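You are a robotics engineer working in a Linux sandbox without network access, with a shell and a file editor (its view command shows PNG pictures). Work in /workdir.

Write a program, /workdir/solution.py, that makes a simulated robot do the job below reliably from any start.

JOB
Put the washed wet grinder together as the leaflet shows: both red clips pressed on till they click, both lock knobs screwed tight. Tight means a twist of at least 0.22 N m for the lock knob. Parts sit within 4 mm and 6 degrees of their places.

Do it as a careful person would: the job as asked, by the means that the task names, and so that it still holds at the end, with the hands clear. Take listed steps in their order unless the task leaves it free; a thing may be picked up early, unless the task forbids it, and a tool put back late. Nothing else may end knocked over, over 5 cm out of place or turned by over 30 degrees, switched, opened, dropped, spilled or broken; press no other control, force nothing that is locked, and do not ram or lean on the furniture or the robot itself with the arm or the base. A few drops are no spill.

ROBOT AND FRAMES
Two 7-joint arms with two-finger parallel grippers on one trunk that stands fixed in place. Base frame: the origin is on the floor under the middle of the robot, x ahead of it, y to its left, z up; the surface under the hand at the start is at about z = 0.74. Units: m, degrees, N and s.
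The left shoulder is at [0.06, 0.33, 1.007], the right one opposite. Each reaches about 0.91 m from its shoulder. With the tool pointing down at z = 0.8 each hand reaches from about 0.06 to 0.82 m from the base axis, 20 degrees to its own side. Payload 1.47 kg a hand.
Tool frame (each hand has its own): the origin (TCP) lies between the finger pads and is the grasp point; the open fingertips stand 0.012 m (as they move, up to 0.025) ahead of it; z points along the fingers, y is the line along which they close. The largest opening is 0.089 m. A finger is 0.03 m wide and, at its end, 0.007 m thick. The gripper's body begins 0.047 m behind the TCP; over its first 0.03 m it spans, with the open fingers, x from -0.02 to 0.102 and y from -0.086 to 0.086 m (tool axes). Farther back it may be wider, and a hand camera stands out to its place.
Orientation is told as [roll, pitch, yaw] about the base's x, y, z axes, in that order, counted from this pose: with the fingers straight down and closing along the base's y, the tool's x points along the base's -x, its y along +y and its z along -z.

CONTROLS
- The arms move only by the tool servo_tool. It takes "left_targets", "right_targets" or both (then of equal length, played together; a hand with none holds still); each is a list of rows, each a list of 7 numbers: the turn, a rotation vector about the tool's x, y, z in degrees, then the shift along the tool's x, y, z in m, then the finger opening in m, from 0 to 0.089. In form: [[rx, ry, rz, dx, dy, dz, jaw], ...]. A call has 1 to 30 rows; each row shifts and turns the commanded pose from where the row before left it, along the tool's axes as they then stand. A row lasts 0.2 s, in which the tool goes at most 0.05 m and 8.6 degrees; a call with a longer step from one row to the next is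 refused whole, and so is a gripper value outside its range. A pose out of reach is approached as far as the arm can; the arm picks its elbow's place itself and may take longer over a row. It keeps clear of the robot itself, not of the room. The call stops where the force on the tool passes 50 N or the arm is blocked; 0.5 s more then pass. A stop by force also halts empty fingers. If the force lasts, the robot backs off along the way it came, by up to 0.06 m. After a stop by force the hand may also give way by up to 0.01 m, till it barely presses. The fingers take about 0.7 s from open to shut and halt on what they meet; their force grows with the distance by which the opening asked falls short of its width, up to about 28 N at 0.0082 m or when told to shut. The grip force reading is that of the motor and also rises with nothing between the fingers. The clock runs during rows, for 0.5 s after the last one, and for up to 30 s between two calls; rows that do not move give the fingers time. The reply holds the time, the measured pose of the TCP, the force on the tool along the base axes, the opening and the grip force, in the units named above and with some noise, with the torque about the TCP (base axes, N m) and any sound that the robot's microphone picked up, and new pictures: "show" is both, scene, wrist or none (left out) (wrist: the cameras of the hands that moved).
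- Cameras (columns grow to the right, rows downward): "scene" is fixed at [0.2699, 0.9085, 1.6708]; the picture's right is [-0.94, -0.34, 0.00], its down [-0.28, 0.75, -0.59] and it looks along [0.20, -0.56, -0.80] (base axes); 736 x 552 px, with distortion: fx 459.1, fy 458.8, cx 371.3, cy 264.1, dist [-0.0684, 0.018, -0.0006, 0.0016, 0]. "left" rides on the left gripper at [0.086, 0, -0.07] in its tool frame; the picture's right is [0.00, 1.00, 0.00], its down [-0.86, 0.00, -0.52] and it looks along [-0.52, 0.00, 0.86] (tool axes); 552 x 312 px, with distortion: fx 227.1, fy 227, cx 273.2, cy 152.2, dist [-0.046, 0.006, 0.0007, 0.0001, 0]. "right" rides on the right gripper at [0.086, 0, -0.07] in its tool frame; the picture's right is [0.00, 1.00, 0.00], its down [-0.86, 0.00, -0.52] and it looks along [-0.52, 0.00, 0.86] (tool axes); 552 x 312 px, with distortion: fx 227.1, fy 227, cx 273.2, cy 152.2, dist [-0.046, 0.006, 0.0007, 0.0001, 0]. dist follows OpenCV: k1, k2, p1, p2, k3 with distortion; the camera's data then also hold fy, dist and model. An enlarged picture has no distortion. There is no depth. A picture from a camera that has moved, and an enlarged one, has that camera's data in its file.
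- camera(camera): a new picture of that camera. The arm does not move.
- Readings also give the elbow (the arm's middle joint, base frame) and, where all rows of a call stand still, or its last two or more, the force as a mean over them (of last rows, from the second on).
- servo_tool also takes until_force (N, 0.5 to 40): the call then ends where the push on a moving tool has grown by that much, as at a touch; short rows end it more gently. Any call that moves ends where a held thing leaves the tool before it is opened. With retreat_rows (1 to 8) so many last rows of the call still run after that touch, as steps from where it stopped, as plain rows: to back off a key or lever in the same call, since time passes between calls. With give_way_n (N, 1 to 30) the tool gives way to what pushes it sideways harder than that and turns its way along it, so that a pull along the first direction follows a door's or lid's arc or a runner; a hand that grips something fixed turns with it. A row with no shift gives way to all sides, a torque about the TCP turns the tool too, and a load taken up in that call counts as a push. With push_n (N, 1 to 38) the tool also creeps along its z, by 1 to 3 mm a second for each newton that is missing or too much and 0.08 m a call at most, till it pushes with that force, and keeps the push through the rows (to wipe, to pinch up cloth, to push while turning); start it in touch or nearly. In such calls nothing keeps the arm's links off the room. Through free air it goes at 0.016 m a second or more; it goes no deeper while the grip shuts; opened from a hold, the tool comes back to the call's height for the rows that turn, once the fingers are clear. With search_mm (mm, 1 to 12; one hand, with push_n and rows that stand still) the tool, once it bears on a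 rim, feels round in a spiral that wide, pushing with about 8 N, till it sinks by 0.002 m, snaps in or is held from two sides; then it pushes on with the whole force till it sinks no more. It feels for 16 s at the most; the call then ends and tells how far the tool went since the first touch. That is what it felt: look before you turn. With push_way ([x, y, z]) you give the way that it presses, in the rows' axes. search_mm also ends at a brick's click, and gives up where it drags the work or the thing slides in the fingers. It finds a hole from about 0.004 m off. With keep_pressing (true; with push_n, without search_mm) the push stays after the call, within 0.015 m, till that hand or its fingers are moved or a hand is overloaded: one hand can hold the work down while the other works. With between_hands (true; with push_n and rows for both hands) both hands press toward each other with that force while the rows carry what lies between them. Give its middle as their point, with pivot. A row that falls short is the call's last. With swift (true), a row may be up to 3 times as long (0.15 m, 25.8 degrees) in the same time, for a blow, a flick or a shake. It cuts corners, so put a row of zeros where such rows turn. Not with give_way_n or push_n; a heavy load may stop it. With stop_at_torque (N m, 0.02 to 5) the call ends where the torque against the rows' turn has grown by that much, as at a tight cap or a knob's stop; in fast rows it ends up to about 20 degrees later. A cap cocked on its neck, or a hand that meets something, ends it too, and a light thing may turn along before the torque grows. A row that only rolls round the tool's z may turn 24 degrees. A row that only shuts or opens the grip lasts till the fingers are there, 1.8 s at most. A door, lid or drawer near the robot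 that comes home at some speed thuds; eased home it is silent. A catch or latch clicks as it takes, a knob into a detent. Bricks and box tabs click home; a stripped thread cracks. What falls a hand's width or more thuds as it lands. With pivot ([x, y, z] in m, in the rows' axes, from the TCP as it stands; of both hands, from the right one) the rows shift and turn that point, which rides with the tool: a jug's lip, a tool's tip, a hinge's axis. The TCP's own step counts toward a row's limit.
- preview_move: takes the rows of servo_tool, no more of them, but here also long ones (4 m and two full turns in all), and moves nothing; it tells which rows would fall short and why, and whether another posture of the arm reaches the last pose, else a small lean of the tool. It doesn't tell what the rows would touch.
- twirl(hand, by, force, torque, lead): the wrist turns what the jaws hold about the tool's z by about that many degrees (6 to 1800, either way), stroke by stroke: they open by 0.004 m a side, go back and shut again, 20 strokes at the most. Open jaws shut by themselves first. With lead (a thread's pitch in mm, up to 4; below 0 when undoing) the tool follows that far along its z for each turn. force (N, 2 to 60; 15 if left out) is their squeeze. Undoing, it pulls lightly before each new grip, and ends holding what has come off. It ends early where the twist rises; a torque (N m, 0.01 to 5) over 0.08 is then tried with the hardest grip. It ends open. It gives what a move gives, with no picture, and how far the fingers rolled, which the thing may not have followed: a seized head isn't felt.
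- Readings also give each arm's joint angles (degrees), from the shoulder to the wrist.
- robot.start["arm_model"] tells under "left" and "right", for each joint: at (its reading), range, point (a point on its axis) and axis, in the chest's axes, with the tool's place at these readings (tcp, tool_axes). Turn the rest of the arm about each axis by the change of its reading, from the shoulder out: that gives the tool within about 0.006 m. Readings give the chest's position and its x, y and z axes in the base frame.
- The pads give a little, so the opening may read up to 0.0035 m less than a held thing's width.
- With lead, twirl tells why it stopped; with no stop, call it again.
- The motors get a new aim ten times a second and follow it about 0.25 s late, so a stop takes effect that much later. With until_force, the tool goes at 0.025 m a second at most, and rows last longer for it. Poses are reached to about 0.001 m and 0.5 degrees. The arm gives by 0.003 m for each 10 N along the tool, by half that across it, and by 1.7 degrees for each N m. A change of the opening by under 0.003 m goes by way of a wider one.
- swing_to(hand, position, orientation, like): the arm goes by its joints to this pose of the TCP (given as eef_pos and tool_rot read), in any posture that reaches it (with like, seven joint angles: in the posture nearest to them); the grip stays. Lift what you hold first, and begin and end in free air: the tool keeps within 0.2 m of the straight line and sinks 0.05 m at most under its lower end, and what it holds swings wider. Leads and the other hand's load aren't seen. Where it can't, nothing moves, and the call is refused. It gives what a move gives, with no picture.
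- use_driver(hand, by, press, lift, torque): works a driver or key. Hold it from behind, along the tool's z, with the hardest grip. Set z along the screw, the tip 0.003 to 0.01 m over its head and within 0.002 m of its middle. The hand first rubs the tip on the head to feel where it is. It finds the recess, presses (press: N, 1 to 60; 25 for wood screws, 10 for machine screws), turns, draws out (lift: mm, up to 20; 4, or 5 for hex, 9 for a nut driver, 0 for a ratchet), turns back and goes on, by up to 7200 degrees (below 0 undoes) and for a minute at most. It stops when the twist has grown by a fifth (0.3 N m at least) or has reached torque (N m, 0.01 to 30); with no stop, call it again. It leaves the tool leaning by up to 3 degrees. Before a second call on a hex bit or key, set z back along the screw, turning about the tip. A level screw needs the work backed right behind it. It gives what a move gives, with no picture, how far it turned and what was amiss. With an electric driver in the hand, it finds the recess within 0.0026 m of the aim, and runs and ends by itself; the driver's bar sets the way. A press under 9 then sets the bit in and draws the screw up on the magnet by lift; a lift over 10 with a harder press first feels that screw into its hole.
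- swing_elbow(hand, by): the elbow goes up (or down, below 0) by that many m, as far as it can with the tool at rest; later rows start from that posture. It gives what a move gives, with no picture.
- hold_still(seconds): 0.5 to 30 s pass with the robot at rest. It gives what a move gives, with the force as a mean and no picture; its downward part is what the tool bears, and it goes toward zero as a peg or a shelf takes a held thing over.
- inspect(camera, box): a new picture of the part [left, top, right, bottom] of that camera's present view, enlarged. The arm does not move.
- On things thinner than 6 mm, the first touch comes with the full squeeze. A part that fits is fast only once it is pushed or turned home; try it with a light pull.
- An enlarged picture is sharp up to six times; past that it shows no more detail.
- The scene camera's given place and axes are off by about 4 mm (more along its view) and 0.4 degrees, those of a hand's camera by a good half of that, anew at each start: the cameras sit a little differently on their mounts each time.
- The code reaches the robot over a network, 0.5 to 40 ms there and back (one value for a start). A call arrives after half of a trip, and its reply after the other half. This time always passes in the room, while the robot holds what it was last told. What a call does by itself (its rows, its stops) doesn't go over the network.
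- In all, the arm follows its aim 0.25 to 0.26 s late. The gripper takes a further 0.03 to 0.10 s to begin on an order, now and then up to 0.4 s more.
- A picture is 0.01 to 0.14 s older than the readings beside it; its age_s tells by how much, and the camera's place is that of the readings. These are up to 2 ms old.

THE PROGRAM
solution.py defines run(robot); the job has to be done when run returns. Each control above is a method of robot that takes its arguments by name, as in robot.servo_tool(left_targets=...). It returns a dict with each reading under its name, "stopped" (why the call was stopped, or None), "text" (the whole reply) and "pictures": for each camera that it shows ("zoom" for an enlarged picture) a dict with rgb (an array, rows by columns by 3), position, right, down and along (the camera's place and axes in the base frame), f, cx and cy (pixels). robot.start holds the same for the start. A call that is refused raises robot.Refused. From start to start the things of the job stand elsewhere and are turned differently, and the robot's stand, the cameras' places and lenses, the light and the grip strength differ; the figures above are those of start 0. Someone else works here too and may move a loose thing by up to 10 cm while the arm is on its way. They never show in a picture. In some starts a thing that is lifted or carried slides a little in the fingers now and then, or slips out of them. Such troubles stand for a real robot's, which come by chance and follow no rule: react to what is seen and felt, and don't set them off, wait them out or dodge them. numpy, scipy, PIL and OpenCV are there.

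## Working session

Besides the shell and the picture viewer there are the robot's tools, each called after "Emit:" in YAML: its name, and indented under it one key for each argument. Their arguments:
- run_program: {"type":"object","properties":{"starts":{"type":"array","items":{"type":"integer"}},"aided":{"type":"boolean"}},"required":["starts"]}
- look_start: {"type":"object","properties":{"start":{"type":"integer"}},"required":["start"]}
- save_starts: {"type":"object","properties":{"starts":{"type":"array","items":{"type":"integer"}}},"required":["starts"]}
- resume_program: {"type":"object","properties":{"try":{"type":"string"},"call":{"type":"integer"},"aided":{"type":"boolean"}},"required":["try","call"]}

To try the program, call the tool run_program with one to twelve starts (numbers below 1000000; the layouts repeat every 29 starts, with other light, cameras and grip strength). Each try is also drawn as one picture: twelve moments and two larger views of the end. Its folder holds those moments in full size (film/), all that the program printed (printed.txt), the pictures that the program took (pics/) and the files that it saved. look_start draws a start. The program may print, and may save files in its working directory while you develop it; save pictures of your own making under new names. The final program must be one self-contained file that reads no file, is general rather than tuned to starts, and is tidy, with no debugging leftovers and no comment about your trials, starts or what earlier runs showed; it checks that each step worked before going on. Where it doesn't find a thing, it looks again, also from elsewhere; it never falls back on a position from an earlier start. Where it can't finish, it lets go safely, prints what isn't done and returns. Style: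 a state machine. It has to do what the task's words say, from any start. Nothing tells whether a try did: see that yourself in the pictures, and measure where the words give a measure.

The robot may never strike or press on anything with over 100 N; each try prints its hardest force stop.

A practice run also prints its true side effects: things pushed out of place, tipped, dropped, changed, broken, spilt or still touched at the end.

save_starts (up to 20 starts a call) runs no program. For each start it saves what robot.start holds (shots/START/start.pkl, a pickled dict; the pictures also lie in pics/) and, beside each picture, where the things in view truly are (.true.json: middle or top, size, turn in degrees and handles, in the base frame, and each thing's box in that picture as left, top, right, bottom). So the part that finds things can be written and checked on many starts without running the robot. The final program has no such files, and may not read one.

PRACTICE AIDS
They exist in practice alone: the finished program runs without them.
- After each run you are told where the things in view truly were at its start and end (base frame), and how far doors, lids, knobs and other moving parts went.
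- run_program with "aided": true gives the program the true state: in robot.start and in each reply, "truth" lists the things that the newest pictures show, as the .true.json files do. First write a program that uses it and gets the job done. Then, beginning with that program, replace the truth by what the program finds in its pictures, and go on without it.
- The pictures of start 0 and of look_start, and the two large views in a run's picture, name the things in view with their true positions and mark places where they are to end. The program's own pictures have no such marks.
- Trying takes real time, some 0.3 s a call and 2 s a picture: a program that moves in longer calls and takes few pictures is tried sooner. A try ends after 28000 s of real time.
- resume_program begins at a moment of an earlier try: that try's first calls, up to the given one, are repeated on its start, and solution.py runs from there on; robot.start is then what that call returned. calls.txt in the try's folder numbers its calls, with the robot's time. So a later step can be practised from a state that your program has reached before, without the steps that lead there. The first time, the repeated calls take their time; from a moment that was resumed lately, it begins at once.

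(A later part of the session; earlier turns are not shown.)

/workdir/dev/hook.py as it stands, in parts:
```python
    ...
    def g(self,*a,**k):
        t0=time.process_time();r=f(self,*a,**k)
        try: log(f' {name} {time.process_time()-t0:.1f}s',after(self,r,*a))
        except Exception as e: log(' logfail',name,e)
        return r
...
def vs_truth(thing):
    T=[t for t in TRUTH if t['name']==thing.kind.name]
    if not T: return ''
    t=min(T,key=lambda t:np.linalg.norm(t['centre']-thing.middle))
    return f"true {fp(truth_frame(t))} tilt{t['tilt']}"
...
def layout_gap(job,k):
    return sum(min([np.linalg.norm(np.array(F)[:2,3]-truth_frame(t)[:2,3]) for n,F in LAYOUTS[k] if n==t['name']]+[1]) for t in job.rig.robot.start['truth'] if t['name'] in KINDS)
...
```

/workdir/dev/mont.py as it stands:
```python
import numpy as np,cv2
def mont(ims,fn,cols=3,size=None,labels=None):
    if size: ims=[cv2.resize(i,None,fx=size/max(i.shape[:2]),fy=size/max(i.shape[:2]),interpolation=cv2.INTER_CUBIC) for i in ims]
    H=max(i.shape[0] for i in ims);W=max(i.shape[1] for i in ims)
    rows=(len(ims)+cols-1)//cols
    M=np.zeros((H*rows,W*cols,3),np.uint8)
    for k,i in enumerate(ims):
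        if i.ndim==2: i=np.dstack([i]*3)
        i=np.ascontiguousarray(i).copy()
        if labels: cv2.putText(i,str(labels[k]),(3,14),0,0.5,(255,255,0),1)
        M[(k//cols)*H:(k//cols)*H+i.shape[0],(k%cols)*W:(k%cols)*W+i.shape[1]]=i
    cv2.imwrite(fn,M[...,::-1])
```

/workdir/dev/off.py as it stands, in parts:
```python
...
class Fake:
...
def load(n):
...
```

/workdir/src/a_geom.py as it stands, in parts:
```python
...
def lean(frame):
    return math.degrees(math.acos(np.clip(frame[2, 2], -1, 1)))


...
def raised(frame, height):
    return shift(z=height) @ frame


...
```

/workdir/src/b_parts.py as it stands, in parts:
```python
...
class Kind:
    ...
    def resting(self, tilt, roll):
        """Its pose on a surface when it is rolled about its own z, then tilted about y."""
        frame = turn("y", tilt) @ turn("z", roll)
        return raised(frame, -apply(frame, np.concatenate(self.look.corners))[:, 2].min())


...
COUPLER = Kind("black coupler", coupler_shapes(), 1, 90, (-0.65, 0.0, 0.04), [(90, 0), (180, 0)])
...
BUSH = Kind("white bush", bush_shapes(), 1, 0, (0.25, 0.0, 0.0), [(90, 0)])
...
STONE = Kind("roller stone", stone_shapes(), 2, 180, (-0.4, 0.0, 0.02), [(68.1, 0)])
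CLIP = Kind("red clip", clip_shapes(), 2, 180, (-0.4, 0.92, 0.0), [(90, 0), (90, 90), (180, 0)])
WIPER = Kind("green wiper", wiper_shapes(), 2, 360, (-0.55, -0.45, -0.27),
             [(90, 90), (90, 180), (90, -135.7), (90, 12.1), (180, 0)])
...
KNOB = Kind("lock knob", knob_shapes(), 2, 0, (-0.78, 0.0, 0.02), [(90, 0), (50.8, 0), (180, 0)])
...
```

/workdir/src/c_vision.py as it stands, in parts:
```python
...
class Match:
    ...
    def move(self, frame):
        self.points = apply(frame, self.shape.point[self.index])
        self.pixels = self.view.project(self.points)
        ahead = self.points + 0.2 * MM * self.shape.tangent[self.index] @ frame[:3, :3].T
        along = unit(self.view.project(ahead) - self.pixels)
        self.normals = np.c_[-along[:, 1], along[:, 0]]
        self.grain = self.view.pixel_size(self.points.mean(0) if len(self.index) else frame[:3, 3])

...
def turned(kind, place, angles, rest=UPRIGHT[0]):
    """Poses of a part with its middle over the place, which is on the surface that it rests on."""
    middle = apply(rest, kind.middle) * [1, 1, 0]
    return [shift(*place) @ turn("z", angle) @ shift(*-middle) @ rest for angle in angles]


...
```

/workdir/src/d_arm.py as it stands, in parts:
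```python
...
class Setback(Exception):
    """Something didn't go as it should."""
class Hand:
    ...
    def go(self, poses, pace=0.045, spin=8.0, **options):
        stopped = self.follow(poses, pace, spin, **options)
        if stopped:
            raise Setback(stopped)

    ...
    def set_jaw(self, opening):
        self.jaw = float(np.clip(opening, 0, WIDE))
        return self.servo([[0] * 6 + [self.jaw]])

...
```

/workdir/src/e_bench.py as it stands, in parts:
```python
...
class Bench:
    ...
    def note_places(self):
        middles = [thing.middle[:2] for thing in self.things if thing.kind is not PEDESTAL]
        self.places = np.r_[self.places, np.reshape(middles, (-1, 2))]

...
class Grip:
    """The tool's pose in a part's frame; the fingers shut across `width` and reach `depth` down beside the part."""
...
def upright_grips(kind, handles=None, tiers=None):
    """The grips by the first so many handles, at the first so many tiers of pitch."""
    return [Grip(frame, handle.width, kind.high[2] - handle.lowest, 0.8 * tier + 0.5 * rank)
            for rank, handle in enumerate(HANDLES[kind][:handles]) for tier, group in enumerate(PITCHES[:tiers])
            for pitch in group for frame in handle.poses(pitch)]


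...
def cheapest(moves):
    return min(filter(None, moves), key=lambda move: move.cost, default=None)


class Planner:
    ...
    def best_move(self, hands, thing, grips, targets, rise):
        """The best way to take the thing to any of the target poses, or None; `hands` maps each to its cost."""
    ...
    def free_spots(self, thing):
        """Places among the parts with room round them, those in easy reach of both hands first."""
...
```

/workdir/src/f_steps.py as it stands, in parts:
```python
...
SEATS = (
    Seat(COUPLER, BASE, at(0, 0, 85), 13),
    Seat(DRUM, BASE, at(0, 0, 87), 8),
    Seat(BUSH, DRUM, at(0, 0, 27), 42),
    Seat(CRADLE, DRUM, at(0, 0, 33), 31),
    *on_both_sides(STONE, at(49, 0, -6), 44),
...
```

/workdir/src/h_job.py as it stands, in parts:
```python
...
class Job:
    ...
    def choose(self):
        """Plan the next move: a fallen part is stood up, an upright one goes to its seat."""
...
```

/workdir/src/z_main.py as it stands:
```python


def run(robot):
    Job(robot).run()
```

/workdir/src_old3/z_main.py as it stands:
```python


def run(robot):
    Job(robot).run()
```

```bash
cd /workdir; cat > dev/tumble.py <<'EOF'

TUMBLE={2:[CLIP,WIPER,KNOB,BUSH,CLIP],3:[WIPER,CLIP,STONE,KNOB,WIPER],4:[KNOB,CLIP,WIPER,COUPLER,CLIP],5:[BUSH,WIPER,CLIP,KNOB,WIPER],
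        7:[STONE,WIPER,KNOB,CLIP,BUSH],8:[CLIP,KNOB,WIPER,CLIP,COUPLER],13:[WIPER,WIPER,CLIP,STONE,KNOB]}
TODO=[];_Job=Job
class TestJob(_Job):
    dropped=False;tumble=False
    @property
    def open_seats(self): return [s for s in SEATS if TODO and s.kind is TODO[0]][:1]
    def way_to_seat(self,loose):
        if self.dropped:
            log('UPRIGHT',TODO[0].name,[vs_truth(t) for t in loose]);print('upright',TODO.pop(0).name,N[0]);self.dropped=False;self.effort=0;self.planner.failed=[]
            if not TODO: return None
            loose=self.bench.loose(TODO[0])
        self.tumble=True;best=None
        for t in loose:
            for spot in self.planner.free_spots(t)[:3]:
                T=[raised(f,0.02+0.012*(len(TODO)%3)) for f in turned(t.kind,spot,range(0,360,45),t.kind.resting(-65,0))+turned(t.kind,spot,range(0,360,45),t.kind.resting(65,0))+turned(t.kind,spot,range(0,360,45),t.kind.resting(65,90))+turned(t.kind,spot,range(0,360,45),t.kind.resting(-65,90))]
                best=cheapest([best,self.planner.best_move(self.planner.movers,t,[g for g in upright_grips(t.kind) if g.cost<1.7][::1 if t.kind.period>90 else 5],T,0.04)])
                if best: break
        return best
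    def insert(self):
        if not self.tumble: return _Job.insert(self)
        hand=self.move.hand;hand.go([self.landing],0.01,until_force=7);hand.set_jaw(self.move.grip.width+0.02)
        self.tumble=False;self.dropped=True;self.move.grip=Grip(self.move.grip.frame,0.2,self.move.grip.depth,0);self.planner.failed=[]
        raise Setback('dropped')
_run=run
def run(robot):
    global Job,LAYOUTS
    class J:
        class rig: pass
    J.rig.robot=robot
    k=min(LAYOUTS,key=lambda k:layout_gap(J,k))
    if k in TUMBLE: Job=TestJob;TODO[:]=TUMBLE[k]
    else: LAYOUTS={}
    _run(robot)
EOF
python3 dev/build.py --aided --extra dev/tumble.py; cat > /tmp/t4.py <<'EOF'
exec(open('/workdir/dev/off.py').read())
log=print;vs_truth=lambda t:'';N=[0];run=None
exec(open('/workdir/dev/tumble.py').read())
for n in (2,7):
    V,things,_=load(n);job=TestJob(Fake(n));job.bench.things+=things;job.bench.note_places()
    for h in job.rig.hands: h.calibrated=True
    for k in TUMBLE[n]:
        TODO[:]=[k];t0=time.time();job.effort=0;job.choose();m=job.move;print(n,k.name,m.hand.side,round(m.cost,1),round(180-lean(m.grip.frame)),round(180-lean(m.target@m.grip.frame)),round(time.time()-t0))
EOF
export OMP_NUM_THREADS=1 OPENBLAS_NUM_THREADS=1; python3 /tmp/t4.py
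```

```text
2 red clip left 2.6 0 65 6
2 green wiper left 4.2 0 65 4
2 lock knob right 3.0 0 65 5
2 white bush right 3.0 0 65 3
2 red clip left 2.6 0 65 5
7 roller stone left 3.7 12 66 8
7 green wiper left 4.2 0 65 6
7 lock knob right 2.9 0 65 15
7 red clip right 5.0 0 65 10
7 white bush left 6.5 24 45 2
```

Emit:
run_program:
  starts: [1,9,10,11,12,2,3,4,5,7,8,13]
  aided: true

```text
start 1: the program ran to its end; ended at 1260 s after 713 calls; force stops 0; side effects: none; picture: runs/024_start1/film.png
truly, at the start (base frame, m): black coupler middle [0.282, 0.296, 0.748], turned 89.0 degrees; grinder drum middle [0.349, 0.497, 0.795], turned -72.0 degrees; white bush middle [0.236, 0.209, 0.746], turned 97.0 degrees; roller cradle middle [0.311, -0.105, 0.799], turned -97.0 degrees; roller stone middle [0.484, -0.09, 0.768], turned -146.0 degrees; green wiper middle [0.466, 0.709, 0.762], turned -125.0 degrees; roller stone middle [0.364, -0.374, 0.768], turned -84.0 degrees; green wiper middle [0.339, 0.693, 0.762], turned 68.0 degrees; drum lid middle [0.638, 0.575, 0.752], turned -77.0 degrees; lock arm middle [0.552, -0.257, 0.746], turned 180.0 degrees; red clip middle [0.304, 0.121, 0.749], turned -37.0 degrees; red clip middle [0.291, 0.074, 0.749], turned -55.0 degrees; lock knob middle [0.273, -0.242, 0.751], turned 176.0 degrees; lock knob middle [0.36, -0.278, 0.751], turned 11.0 degrees; grinder base middle [0.45, 0.184, 0.864], turned -90.0 degrees
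truly, at the end (base frame, m): grinder drum middle [0.45, 0.231, 0.882], turned -72.0 degrees; white bush middle [0.45, 0.231, 0.86], turned 97.0 degrees; roller cradle middle [0.451, 0.23, 0.919], turned -90.0 degrees; roller stone middle [0.451, 0.279, 0.882], turned -90.0 degrees; green wiper middle [0.522, 0.226, 0.89], turned -90.0 degrees; roller stone middle [0.451, 0.181, 0.882], turned -90.0 degrees; green wiper middle [0.379, 0.235, 0.89], turned 90.0 degrees; drum lid middle [0.45, 0.23, 0.942], turned -77.0 degrees; lock arm middle [0.45, 0.142, 0.969], turned -90.0 degrees; red clip middle [0.451, 0.31, 0.922], turned 90.0 degrees; red clip middle [0.451, 0.151, 0.922], turned 90.0 degrees; lock knob middle [0.483, 0.058, 0.986], turned 149.0 degrees; lock knob middle [0.417, 0.058, 0.986], turned -15.0 degrees
approach: the arm fell short
The grinder is put together.
open seats 0 calls 713 real 2305 cpu 169

start 9: the program ran to its end; ended at 1441 s after 816 calls; force stops 0; side effects: none; picture: runs/024_start9/film.png
truly, at the start (base frame, m): black coupler middle [0.268, 0.066, 0.748], turned 92.0 degrees; grinder drum middle [0.353, 0.515, 0.795], turned -90.0 degrees; white bush middle [0.22, 0.252, 0.746], turned 109.0 degrees; roller cradle middle [0.299, -0.106, 0.799], turned -87.0 degrees; roller stone middle [0.36, -0.299, 0.768], turned -92.0 degrees; green wiper middle [0.57, 0.71, 0.762], turned 157.0 degrees; roller stone middle [0.64, 0.047, 0.768], turned 82.0 degrees; green wiper middle [0.389, 0.778, 0.762], turned -13.0 degrees; drum lid middle [0.602, 0.545, 0.752], turned -90.0 degrees; lock arm middle [0.542, -0.131, 0.746], turned -23.0 degrees; red clip middle [0.284, 0.127, 0.749], turned 178.0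 degrees; red clip middle [0.299, 0.274, 0.749], turned 122.0 degrees; lock knob middle [0.496, -0.272, 0.751], turned -135.0 degrees; lock knob middle [0.287, -0.291, 0.751], turned -176.0 degrees; grinder base middle [0.45, 0.184, 0.864], turned -90.0 degrees
truly, at the end (base frame, m): black coupler middle [0.45, 0.23, 0.833], turned 180.0 degrees; grinder drum middle [0.451, 0.23, 0.882], turned -93.0 degrees; roller cradle middle [0.451, 0.23, 0.919], turned -91.0 degrees; roller stone middle [0.452, 0.279, 0.882], turned 90.0 degrees; green wiper middle [0.379, 0.235, 0.89], turned 89.0 degrees; roller stone middle [0.451, 0.182, 0.882], turned 89.0 degrees; green wiper middle [0.522, 0.225, 0.89], turned -90.0 degrees; drum lid middle [0.45, 0.23, 0.942], turned -91.0 degrees; lock arm middle [0.45, 0.142, 0.969], turned -90.0 degrees; red clip middle [0.452, 0.309, 0.922], turned 90.0 degrees; red clip middle [0.45, 0.151, 0.922], turned -91.0 degrees; lock knob middle [0.483, 0.058, 0.986], turned -162.0 degrees; lock knob middle [0.417, 0.058, 0.986], turned -167.0 degrees
carry: stopped in row 8 (right hand): the held thing left the tool; the commanded pose is now the measured one
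The grinder is put together.
open seats 0 calls 816 real 2461 cpu 192

start 10: the program ran to its end; ended at 1231 s after 700 calls; force stops 0; side effects: none; picture: runs/024_start10/film.png
truly, at the start (base frame, m): black coupler middle [0.261, 0.284, 0.748], turned 174.0 degrees; grinder drum middle [0.34, 0.51, 0.795], turned -90.0 degrees; white bush middle [0.268, 0.367, 0.746], turned -94.0 degrees; roller cradle middle [0.287, -0.126, 0.799], turned -83.0 degrees; roller stone middle [0.439, -0.382, 0.768], turned -80.0 degrees; green wiper middle [0.279, 0.708, 0.762], turned -150.0 degrees; roller stone middle [0.418, -0.172, 0.768], turned -81.0 degrees; green wiper middle [0.544, 0.765, 0.762], turned -90.0 degrees; drum lid middle [0.585, 0.528, 0.752], turned -93.0 degrees; lock arm middle [0.59, -0.239, 0.746], turned -174.0 degrees; red clip middle [0.309, 0.148, 0.749], turned 10.0 degrees; red clip middle [0.288, 0.042, 0.749], turned 71.0 degrees; lock knob middle [0.288, -0.288, 0.751], turned 163.0 degrees; lock knob middle [0.466, -0.061, 0.751], turned 141.0 degrees; grinder base middle [0.45, 0.184, 0.864], turned -90.0 degrees
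truly, at the end (base frame, m): grinder drum middle [0.45, 0.231, 0.882], turned -99.0 degrees; roller cradle middle [0.451, 0.231, 0.919], turned -90.0 degrees; roller stone middle [0.45, 0.183, 0.882], turned -90.0 degrees; green wiper middle [0.379, 0.236, 0.89], turned 90.0 degrees; roller stone middle [0.451, 0.279, 0.882], turned -90.0 degrees; green wiper middle [0.522, 0.227, 0.89], turned -90.0 degrees; drum lid middle [0.451, 0.23, 0.942], turned -98.0 degrees; lock arm middle [0.45, 0.142, 0.969], turned -90.0 degrees; red clip middle [0.45, 0.152, 0.922], turned -91.0 degrees; lock knob middle [0.417, 0.058, 0.986], turned 150.0 degrees; lock knob middle [0.483, 0.058, 0.986], turned 121.0 degrees
lift: stopped in row 4 (right hand): the held thing left the tool; the commanded pose is now the measured one
The grinder is put together.
open seats 0 calls 700 real 2196 cpu 127

start 11: the program ran to its end; ended at 1053 s after 532 calls; force stops 0; side effects: none; picture: runs/024_start11/film.png
truly, at the start (base frame, m): black coupler middle [0.318, 0.223, 0.748], turned 38.0 degrees; grinder drum middle [0.355, 0.477, 0.795], turned -92.0 degrees; white bush middle [0.337, 0.106, 0.746], turned -37.0 degrees; roller cradle middle [0.385, -0.202, 0.799], turned -81.0 degrees; roller stone middle [0.536, -0.034, 0.768], turned 88.0 degrees; green wiper middle [0.505, 0.554, 0.762], turned -172.0 degrees; roller stone middle [0.523, -0.371, 0.768], turned 28.0 degrees; green wiper middle [0.346, 0.795, 0.762], turned 24.0 degrees; drum lid middle [0.732, 0.551, 0.752], turned 153.0 degrees; lock arm middle [0.701, -0.186, 0.746], turned 111.0 degrees; red clip middle [0.267, 0.083, 0.749], turned -59.0 degrees; red clip middle [0.431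, -0.013, 0.749], turned 116.0 degrees; lock knob middle [0.423, -0.38, 0.751], turned -145.0 degrees; lock knob middle [0.37, -0.053, 0.751], turned -69.0 degrees; grinder base middle [0.5, 0.184, 0.864], turned -90.0 degrees
truly, at the end (base frame, m): grinder drum middle [0.501, 0.231, 0.882], turned -90.0 degrees; roller cradle middle [0.501, 0.231, 0.919], turned -89.0 degrees; roller stone middle [0.536, -0.034, 0.768], turned 88.0 degrees; green wiper middle [0.505, 0.554, 0.762], turned -172.0 degrees; roller stone middle [0.502, 0.181, 0.882], turned 91.0 degrees; green wiper middle [0.346, 0.795, 0.762], turned 24.0 degrees; drum lid middle [0.732, 0.551, 0.752], turned 153.0 degrees; lock arm middle [0.701, -0.186, 0.746], turned 111.0 degrees; red clip middle [0.267, 0.083, 0.749], turned -59.0 degrees; red clip middle [0.431, -0.013, 0.749], turned 116.0 degrees; lock knob middle [0.423, -0.38, 0.751], turned -145.0 degrees; lock knob middle [0.37, -0.053, 0.751], turned -69.0 degrees; grinder base middle [0.5, 0.184, 0.864], turned -90.0 degrees; leaflet middle [0.764, 0.167, 0.873], turned -86.0 degrees
verify: the roller stone doesn't sit right
recover: the arm fell short
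approach: there is no way to the roller stone
approach: there is no way to the roller stone
approach: there is no way to the roller stone
recover: the arm fell short
examine: list index out of range
examine: list index out of range
examine: list index out of range
examine: list index out of range
Not done: roller stone, roller stone, red clip, red clip, green wiper, green wiper, drum lid, lock arm, lock knob, lock knob
open seats 10 calls 532 real 1932 cpu 441

start 12: the program ran to its end; ended at 2558 s after 1500 calls; force stops 0; side effects: none; picture: runs/024_start12/film.png
truly, at the start (base frame, m): black coupler middle [0.337, 0.179, 0.748], turned 94.0 degrees; grinder drum middle [0.373, 0.485, 0.795], turned -96.0 degrees; white bush middle [0.318, 0.022, 0.746], turned 149.0 degrees; roller cradle middle [0.338, -0.135, 0.799], turned -90.0 degrees; roller stone middle [0.674, -0.013, 0.768], turned 84.0 degrees; green wiper middle [0.373, 0.742, 0.762], turned 75.0 degrees; roller stone middle [0.343, -0.353, 0.768], turned -173.0 degrees; green wiper middle [0.425, 0.679, 0.762], turned -167.0 degrees; drum lid middle [0.711, 0.565, 0.752], turned 23.0 degrees; lock arm middle [0.699, -0.219, 0.746], turned 16.0 degrees; red clip middle [0.275, 0.259, 0.749], turned -175.0 degrees; red clip middle [0.307, 0.063, 0.749], turned 103.0 degrees; lock knob middle [0.533, -0.229, 0.751], turned 81.0 degrees; lock knob middle [0.497, -0.086, 0.751], turned -142.0 degrees; grinder base middle [0.5, 0.134, 0.864], turned -90.0 degrees
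truly, at the end (base frame, m): grinder drum middle [0.501, 0.18, 0.882], turned -99.0 degrees; roller cradle middle [0.501, 0.179, 0.919], turned -87.0 degrees; roller stone middle [0.498, 0.228, 0.882], turned 93.0 degrees; green wiper middle [0.373, 0.742, 0.762], turned 75.0 degrees; roller stone middle [0.504, 0.13, 0.882], turned -87.0 degrees; green wiper middle [0.425, 0.679, 0.762], turned -167.0 degrees; drum lid middle [0.711, 0.565, 0.752], turned 23.0 degrees; lock arm middle [0.699, -0.219, 0.746], turned 16.0 degrees; red clip middle [0.275, 0.259, 0.749], turned -175.0 degrees; red clip middle [0.307, 0.063, 0.749], turned 103.0 degrees; lock knob middle [0.533, -0.229, 0.751], turned 81.0 degrees
verify: the roller stone doesn't sit right
choose: the roller stone wasn't found
examine: list index out of range
choose: the roller stone wasn't found
choose: the roller stone wasn't found
choose: the roller stone wasn't found
choose: the roller stone wasn't found
choose: no way was found to grip the roller stone
Not done: roller stone, red clip, red clip, green wiper, green wiper, drum lid, lock arm, lock knob, lock knob
open seats 9 calls 1500 real 3883 cpu 913

start 2: the program ran to its end; ended at 693 s after 423 calls; force stops 0; side effects: none; picture: runs/024_start2/film.png
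truly, at the start (base frame, m): black coupler middle [0.31, 0.29, 0.748], turned -78.0 degrees; grinder drum middle [0.383, 0.45, 0.795], turned -96.0 degrees; white bush middle [0.284, 0.112, 0.746], turned -81.0 degrees; roller cradle middle [0.349, -0.202, 0.799], turned -89.0 degrees; roller stone middle [0.476, -0.084, 0.768], turned 88.0 degrees; green wiper middle [0.668, 0.653, 0.762], turned -64.0 degrees; roller stone middle [0.487, -0.235, 0.768], turned 84.0 degrees; green wiper middle [0.306, 0.617, 0.762], turned -74.0 degrees; drum lid middle [0.629, 0.471, 0.752], turned -88.0 degrees; lock arm middle [0.651, -0.18, 0.746], turned 115.0 degrees; red clip middle [0.357, 0.025, 0.749], turned 156.0 degrees; red clip middle [0.299, -0.022, 0.749], turned 111.0 degrees; lock knob middle [0.398, -0.355, 0.751], turned -13.0 degrees; lock knob middle [0.478, -0.342, 0.751], turned 92.0 degrees; grinder base middle [0.5, 0.134, 0.864], turned -90.0 degrees
truly, at the end (base frame, m): black coupler middle [0.31, 0.29, 0.748], turned -78.0 degrees; grinder drum middle [0.383, 0.45, 0.795], turned -96.0 degrees; white bush middle [0.284, 0.112, 0.746], turned -81.0 degrees; roller cradle middle [0.349, -0.202, 0.799], turned -89.0 degrees; roller stone middle [0.476, -0.084, 0.768], turned 88.0 degrees; green wiper middle [0.668, 0.653, 0.762], turned -64.0 degrees; roller stone middle [0.487, -0.235, 0.768], turned 84.0 degrees; green wiper middle [0.306, 0.617, 0.762], turned -74.0 degrees; drum lid middle [0.629, 0.471, 0.752], turned -88.0 degrees; lock arm middle [0.651, -0.18, 0.746], turned 115.0 degrees; red clip middle [0.357, 0.025, 0.749], turned 156.0 degrees; red clip middle [0.329, -0.054, 0.749], turned 30.0 degrees; lock knob middle [0.398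, -0.355, 0.751], turned -13.0 degrees; lock knob middle [0.478, -0.342, 0.751], turned 92.0 degrees
insert: dropped
search: the arm fell short
approach: there is no way to the red clip
recover: the arm fell short
approach: there is no way to the red clip
recover: the arm fell short
approach: there is no way to the red clip
recover: the arm fell short
Not done: red clip
open seats 1 calls 423 real 1160 cpu 184

start 3: the program ran to its end; ended at 3263 s after 1493 calls; force stops 0; side effects: none; picture: runs/024_start3/film.png
truly, at the start (base frame, m): black coupler middle [0.36, 0.229, 0.748], turned -174.0 degrees; grinder drum middle [0.415, 0.528, 0.795], turned -99.0 degrees; white bush middle [0.366, 0.115, 0.746], turned 82.0 degrees; roller cradle middle [0.429, -0.138, 0.799], turned -93.0 degrees; roller stone middle [0.355, -0.285, 0.768], turned 139.0 degrees; roller stone middle [0.572, -0.279, 0.768], turned -115.0 degrees; green wiper middle [0.338, 0.708, 0.762], turned -139.0 degrees; drum lid middle [0.673, 0.615, 0.752], turned -167.0 degrees; lock arm middle [0.803, -0.077, 0.746], turned -156.0 degrees; red clip middle [0.38, 0.052, 0.749], turned -91.0 degrees; red clip middle [0.345, 0.005, 0.749], turned 62.0 degrees; lock knob middle [0.621, -0.099, 0.751], turned 18.0 degrees; lock knob middle [0.589, -0.166, 0.751], turned -4.0 degrees; grinder base middle [0.55, 0.184, 0.864], turned -90.0 degrees
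truly, at the end (base frame, m): black coupler middle [0.36, 0.229, 0.748], turned -174.0 degrees; grinder drum middle [0.415, 0.528, 0.795], turned -99.0 degrees; white bush middle [0.366, 0.115, 0.746], turned 82.0 degrees; roller cradle middle [0.429, -0.138, 0.799], turned -93.0 degrees; roller stone middle [0.355, -0.285, 0.768], turned 139.0 degrees; green wiper middle [0.59, -0.077, 0.759], turned 12.0 degrees; green wiper middle [0.338, 0.708, 0.762], turned -139.0 degrees; drum lid middle [0.673, 0.615, 0.752], turned -167.0 degrees; lock arm middle [0.803, -0.077, 0.746], turned -156.0 degrees; red clip middle [0.38, 0.052, 0.749], turned -91.0 degrees; red clip middle [0.345, 0.005, 0.749], turned 62.0 degrees
insert: dropped
Not done: green wiper
open seats 1 calls 1493 real 5056 cpu 1810

start 4: the program ran to its end; ended at 5049 s after 4512 calls; force stops 0; side effects: none; picture: runs/024_start4/film.png
truly, at the start (base frame, m): black coupler middle [0.316, 0.295, 0.748], turned 4.0 degrees; grinder drum middle [0.384, 0.467, 0.795], turned -98.0 degrees; white bush middle [0.338, 0.184, 0.746], turned -92.0 degrees; roller cradle middle [0.338, -0.214, 0.799], turned -91.0 degrees; roller stone middle [0.462, -0.119, 0.768], turned -89.0 degrees; green wiper middle [0.594, 0.679, 0.762], turned -21.0 degrees; roller stone middle [0.325, -0.015, 0.768], turned -35.0 degrees; green wiper middle [0.533, 0.729, 0.762], turned -159.0 degrees; drum lid middle [0.626, 0.471, 0.752], turned -90.0 degrees; lock arm middle [0.673, -0.159, 0.746], turned -16.0 degrees; red clip middle [0.307, 0.127, 0.749], turned 108.0 degrees; red clip middle [0.387, -0.095, 0.749], turned -76.0 degrees; lock knob middle [0.478, -0.238, 0.751], turned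 -20.0 degrees; lock knob middle [0.596, -0.314, 0.751], turned 91.0 degrees; grinder base middle [0.5, 0.134, 0.864], turned -90.0 degrees; leaflet middle [0.854, 0.177, 0.873], turned -89.0 degrees
truly, at the end (base frame, m): black coupler middle [0.316, 0.295, 0.748], turned 4.0 degrees; grinder drum middle [0.384, 0.467, 0.795], turned -98.0 degrees; white bush middle [0.338, 0.184, 0.746], turned -92.0 degrees; roller cradle middle [0.338, -0.214, 0.799], turned -91.0 degrees; roller stone middle [0.462, -0.119, 0.768], turned -89.0 degrees; green wiper middle [0.594, 0.679, 0.762], turned -21.0 degrees; roller stone middle [0.348, 0.024, 0.768], turned -33.0 degrees; green wiper middle [0.533, 0.729, 0.762], turned -159.0 degrees; drum lid middle [0.626, 0.471, 0.752], turned -90.0 degrees; red clip middle [0.286, -0.049, 0.749], turned -130.0 degrees; red clip middle [0.387, -0.095, 0.749], turned -76.0 degrees; lock knob middle [0.478, -0.238, 0.751], turned -20.0 degrees; lock knob middle [0.363, 0.069, 0.751], turned -37.0 degrees
insert: dropped
upright lock knob 174
insert: dropped
search: the arm fell short
upright red clip 613
approach: there is no way to the green wiper
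recover: the arm fell short
examine: list index out of range
examine: list index out of range
examine: list index out of range
examine: list index out of range
examine: list index out of range
examine: list index out of range
examine: list index out of range
examine: list index out of range
examine: list index out of range
Not done: green wiper
open seats 1 calls 4512 real 5291 cpu 1180

start 5: the program ran to its end; ended at 539 s after 342 calls; force stops 0; side effects: none; picture: runs/024_start5/film.png
truly, at the start (base frame, m): black coupler middle [0.309, 0.308, 0.748], turned -103.0 degrees; grinder drum middle [0.352, 0.497, 0.795], turned -89.0 degrees; white bush middle [0.298, 0.245, 0.746], turned -84.0 degrees; roller cradle middle [0.338, -0.167, 0.799], turned -87.0 degrees; roller stone middle [0.458, -0.12, 0.768], turned -90.0 degrees; green wiper middle [0.469, 0.775, 0.762], turned -10.0 degrees; roller stone middle [0.713, -0.005, 0.768], turned 158.0 degrees; green wiper middle [0.449, 0.699, 0.762], turned -85.0 degrees; drum lid middle [0.593, 0.505, 0.752], turned -83.0 degrees; lock arm middle [0.668, -0.197, 0.746], turned -130.0 degrees; red clip middle [0.336, 0.102, 0.749], turned 107.0 degrees; red clip middle [0.335, -0.02, 0.749], turned 67.0 degrees; lock knob middle [0.404, -0.308, 0.751], turned -53.0 degrees; lock knob middle [0.422, -0.425, 0.751], turned 67.0 degrees; grinder base middle [0.5, 0.134, 0.864], turned -90.0 degrees
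truly, at the end (base frame, m): black coupler middle [0.309, 0.308, 0.748], turned -103.0 degrees; grinder drum middle [0.352, 0.497, 0.795], turned -89.0 degrees; white bush middle [0.344, 0.051, 0.746], turned 142.0 degrees; roller cradle middle [0.338, -0.167, 0.799], turned -87.0 degrees; roller stone middle [0.458, -0.12, 0.768], turned -90.0 degrees; green wiper middle [0.469, 0.775, 0.762], turned -10.0 degrees; roller stone middle [0.713, -0.005, 0.768], turned 158.0 degrees; green wiper middle [0.611, -0.168, 0.76], turned 54.0 degrees; drum lid middle [0.593, 0.505, 0.752], turned -83.0 degrees; lock arm middle [0.668, -0.197, 0.746], turned -130.0 degrees; red clip middle [0.336, 0.102, 0.749], turned 107.0 degrees; red clip middle [0.335, -0.02, 0.749], turned 67.0 degrees; lock knob middle [0.404, -0.308, 0.751], turned -53.0 degrees; lock knob middle [0.422, -0.425, 0.751], turned 67.0 degrees
insert: dropped
upright white bush 164
insert: dropped
insert: the green wiper met nothing at its place
insert: the green wiper met nothing at its place
insert: the arm fell short
carry: there is no way to carry the green wiper
carry: there is no way to carry the green wiper
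carry: there is no way to carry the green wiper
carry: there is no way to carry the green wiper
carry: there is no way to carry the green wiper
carry: there is no way to carry the green wiper
carry: there is no way to carry the green wiper
carry: there is no way to carry the green wiper
carry: there is no way to carry the green wiper
carry: there is no way to carry the green wiper
Not done: green wiper
open seats 1 calls 342 real 906 cpu 96

start 7: the program ran to its end; ended at 1210 s after 629 calls; force stops 0; side effects: none; picture: runs/024_start7/film.png
truly, at the start (base frame, m): black coupler middle [0.277, 0.384, 0.748], turned -96.0 degrees; grinder drum middle [0.323, 0.548, 0.795], turned -90.0 degrees; roller cradle middle [0.281, -0.08, 0.799], turned -88.0 degrees; roller stone middle [0.419, -0.015, 0.768], turned -93.0 degrees; green wiper middle [0.288, 0.874, 0.762], turned 136.0 degrees; roller stone middle [0.421, -0.246, 0.768], turned -157.0 degrees; drum lid middle [0.574, 0.61, 0.752], turned 70.0 degrees; lock arm middle [0.54, -0.063, 0.746], turned -87.0 degrees; red clip middle [0.274, 0.138, 0.749], turned -111.0 degrees; red clip middle [0.228, 0.148, 0.749], turned 15.0 degrees; lock knob middle [0.418, -0.118, 0.751], turned 127.0 degrees; lock knob middle [0.569, -0.268, 0.751], turned 98.0 degrees; grinder base middle [0.45, 0.234, 0.864], turned -90.0 degrees
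truly, at the end (base frame, m): black coupler middle [0.277, 0.384, 0.748], turned -96.0 degrees; grinder drum middle [0.323, 0.548, 0.795], turned -90.0 degrees; roller cradle middle [0.281, -0.081, 0.799], turned -88.0 degrees; roller stone middle [0.419, -0.015, 0.768], turned -93.0 degrees; green wiper middle [0.272, 0.057, 0.762], turned 147.0 degrees; roller stone middle [0.368, -0.177, 0.768], turned -58.0 degrees; drum lid middle [0.574, 0.61, 0.752], turned 70.0 degrees; lock arm middle [0.54, -0.063, 0.746], turned -87.0 degrees; red clip middle [0.274, 0.138, 0.749], turned -111.0 degrees; red clip middle [0.381, -0.038, 0.748], turned -176.0 degrees; lock knob middle [0.425, -0.117, 0.751], turned 158.0 degrees; lock knob middle [0.569, -0.268, 0.751], turned 98.0 degrees
insert: dropped
carry: stopped in row 9 (right hand): the held thing left the tool; the commanded pose is now the measured one
upright roller stone 172
insert: dropped
upright green wiper 291
insert: dropped
upright lock knob 450
insert: dropped
choose: no way was found to grip the red clip
choose: no way was found to grip the red clip
choose: no way was found to grip the red clip
choose: no way was found to grip the red clip
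choose: no way was found to grip the red clip
choose: no way was found to grip the red clip
choose: no way was found to grip the red clip
choose: no way was found to grip the red clip
choose: no way was found to grip the red clip
Not done: red clip
open seats 1 calls 629 real 2643 cpu 914

start 8: the program ran to its end; ended at 643 s after 367 calls; force stops 7, the hardest at 74 N; side effects: none; picture: runs/024_start8/film.png
truly, at the start (base frame, m): black coupler middle [0.407, 0.207, 0.748], turned 14.0 degrees; grinder drum middle [0.469, 0.577, 0.795], turned -78.0 degrees; white bush middle [0.443, 0.134, 0.746], turned 13.0 degrees; roller cradle middle [0.459, -0.08, 0.799], turned -85.0 degrees; roller stone middle [0.779, 0.052, 0.768], turned -133.0 degrees; green wiper middle [0.405, 0.793, 0.762], turned -141.0 degrees; roller stone middle [0.393, -0.238, 0.768], turned 164.0 degrees; green wiper middle [0.616, 0.76, 0.762], turned 151.0 degrees; drum lid middle [0.736, 0.53, 0.752], turned -179.0 degrees; lock arm middle [0.733, -0.159, 0.746], turned -173.0 degrees; red clip middle [0.402, 0.123, 0.749], turned -15.0 degrees; red clip middle [0.447, 0.078, 0.749], turned -88.0 degrees; lock knob middle [0.611, -0.328, 0.751], turned -35.0 degrees; lock knob middle [0.489, -0.261, 0.751], turned -101.0 degrees; grinder base middle [0.6, 0.234, 0.864], turned -90.0 degrees
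truly, at the end (base frame, m): black coupler middle [0.407, 0.207, 0.748], turned 14.0 degrees; grinder drum middle [0.469, 0.577, 0.795], turned -78.0 degrees; white bush middle [0.443, 0.134, 0.746], turned 13.0 degrees; roller cradle middle [0.459, -0.08, 0.799], turned -85.0 degrees; roller stone middle [0.779, 0.052, 0.768], turned -133.0 degrees; green wiper middle [0.405, 0.793, 0.762], turned -141.0 degrees; roller stone middle [0.393, -0.238, 0.768], turned 164.0 degrees; green wiper middle [0.616, 0.76, 0.762], turned 151.0 degrees; drum lid middle [0.736, 0.53, 0.752], turned -179.0 degrees; lock arm middle [0.733, -0.159, 0.746], turned -173.0 degrees; red clip middle [0.494, 0.036, 0.748], turned 137.0 degrees; red clip middle [0.447, 0.078, 0.749], turned -88.0 degrees; lock knob middle [0.611, -0.328, 0.751], turned -35.0 degrees; lock knob middle [0.489, -0.261, 0.751], turned -101.0 degrees
insert: dropped
insert: the red clip met nothing at its place
carry: stopped in row 3 (right hand): the force on the tool passed its limit at 50 N (the readings are from after the stop); the commanded pose is now the measured one
carry: stopped in row 2 (right hand): the force on the tool changed by as much as was asked; the commanded pose now lies on the row's line, as far along as the tool got
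carry: stopped in row 9 (right hand): the force on the tool passed its limit at 74 N (the readings are from after the stop); the commanded pose is now the measured one
carry: stopped in row 7 (right hand): the force on the tool passed its limit at 50 N (the readings are from after the stop); the commanded pose is now the measured one
carry: stopped in row 6 (right hand): the force on the tool passed its limit at 50 N (the readings are from after the stop); the commanded pose is now the measured one
carry: stopped in row 6 (right hand): the force on the tool passed its limit at 50 N (the readings are from after the stop); the commanded pose is now the measured one
carry: stopped in row 7 (right hand): the force on the tool passed its limit at 59 N (the readings are from after the stop); the commanded pose is now the measured one
carry: stopped in row 7 (right hand): the force on the tool passed its limit at 50 N (the readings are from after the stop); the commanded pose is now the measured one
Not done: red clip
open seats 1 calls 367 real 1022 cpu 99

start 13: the program ran to its end; ended at 521 s after 326 calls; force stops 0; side effects: none; picture: runs/024_start13/film.png
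truly, at the start (base frame, m): black coupler middle [0.424, 0.312, 0.748], turned -12.0 degrees; grinder drum middle [0.495, 0.57, 0.795], turned -88.0 degrees; white bush middle [0.434, 0.407, 0.746], turned 151.0 degrees; roller cradle middle [0.435, -0.09, 0.799], turned -85.0 degrees; roller stone middle [0.558, -0.02, 0.768], turned -90.0 degrees; green wiper middle [0.481, 0.799, 0.762], turned -174.0 degrees; roller stone middle [0.61, -0.347, 0.768], turned -153.0 degrees; green wiper middle [0.441, 0.737, 0.762], turned 32.0 degrees; drum lid middle [0.824, 0.664, 0.752], turned 89.0 degrees; lock arm middle [0.722, -0.105, 0.746], turned -2.0 degrees; red clip middle [0.432, 0.157, 0.749], turned 16.0 degrees; red clip middle [0.437, 0.089, 0.749], turned 146.0 degrees; lock knob middle [0.58, -0.249, 0.751], turned 33.0 degrees; lock knob middle [0.651, -0.242, 0.751], turned -105.0 degrees; grinder base middle [0.6, 0.234, 0.864], turned -90.0 degrees
truly, at the end (base frame, m): black coupler middle [0.424, 0.312, 0.748], turned -12.0 degrees; grinder drum middle [0.495, 0.57, 0.795], turned -88.0 degrees; white bush middle [0.434, 0.407, 0.746], turned 151.0 degrees; roller cradle middle [0.435, -0.09, 0.799], turned -85.0 degrees; roller stone middle [0.558, -0.02, 0.768], turned -90.0 degrees; roller stone middle [0.61, -0.347, 0.768], turned -153.0 degrees; green wiper middle [0.426, -0.295, 0.749], turned -83.0 degrees; drum lid middle [0.824, 0.664, 0.752], turned 89.0 degrees; lock arm middle [0.722, -0.105, 0.746], turned -2.0 degrees; red clip middle [0.432, 0.157, 0.749], turned 16.0 degrees; red clip middle [0.437, 0.089, 0.749], turned 146.0 degrees; lock knob middle [0.58, -0.249, 0.751], turned 33.0 degrees; lock knob middle [0.651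, -0.242, 0.751], turned -105.0 degrees
insert: dropped
upright green wiper 179
insert: dropped
carry: there is no way to carry the green wiper
insert: the green wiper met nothing at its place
carry: the arm fell short
carry: the arm fell short
carry: the arm fell short
carry: the arm fell short
carry: the arm fell short
carry: the arm fell short
carry: the arm fell short
carry: the arm fell short
carry: the arm fell short
carry: the arm fell short
carry: the arm fell short
carry: the arm fell short
Not done: green wiper
open seats 1 calls 326 real 883 cpu 114
```

```bash
cd /workdir; ls; ls runs | tail -30; wc -l src/*; cat dev/sum.sh; cat dev/lg.sh
```

```text
dev
pics
runs
shots
solution.py
src
src_old1
src_old2
src_old3
start0
021_start0
021_start14
021_start8
021_start9
022_start0
022_start14
023_start1
023_start10
023_start11
023_start12
023_start2
023_start3
023_start4
023_start5
023_start6
023_start7
023_start8
023_start9
024_start1
024_start10
024_start11
024_start12
024_start13
024_start2
024_start3
024_start4
024_start5
024_start7
024_start8
024_start9
   193 src/a_geom.py
   255 src/b_parts.py
   362 src/c_vision.py
   281 src/d_arm.py
   464 src/e_bench.py
    30 src/f_steps.py
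   251 src/g_eyes.py
   406 src/h_job.py
     4 src/z_main.py
  2246 total
#!/bin/bash
# sum.sh run : one block per part
grep -E "PLAN|SETBACK|ERROR|Error|measure_|shortfall|left at|heard|twirl|calibrate .*s " /workdir/runs/$1/log.txt | sed -e 's/ T\[[^]]*\]//' -e 's/ Q\[[^]]*\]//' -e 's/ [0-9.]*s / /' -e 's/measure_//' -e 's/ l0.0 tilt/ t/' -e 's/ l0.0//g' | cut -c1-${W:-170}
#!/bin/bash
# lg.sh run [from] [to] : compact log
sed -e 's/\(left\|right\) joints allow a turn about the tool.s z of: \[[^]]*\]//' -e 's/the force on the tool changed by as much as was asked.*/FORCE/' -e "${T:-s/ T\[[^]]*\]//}" -e "${Q:-s/ Q\[[^]]*\]//}" /workdir/runs/$1/log.txt | sed -n "${2:-1},${3:-\$}p" | cut -c1-${W:-220}
```

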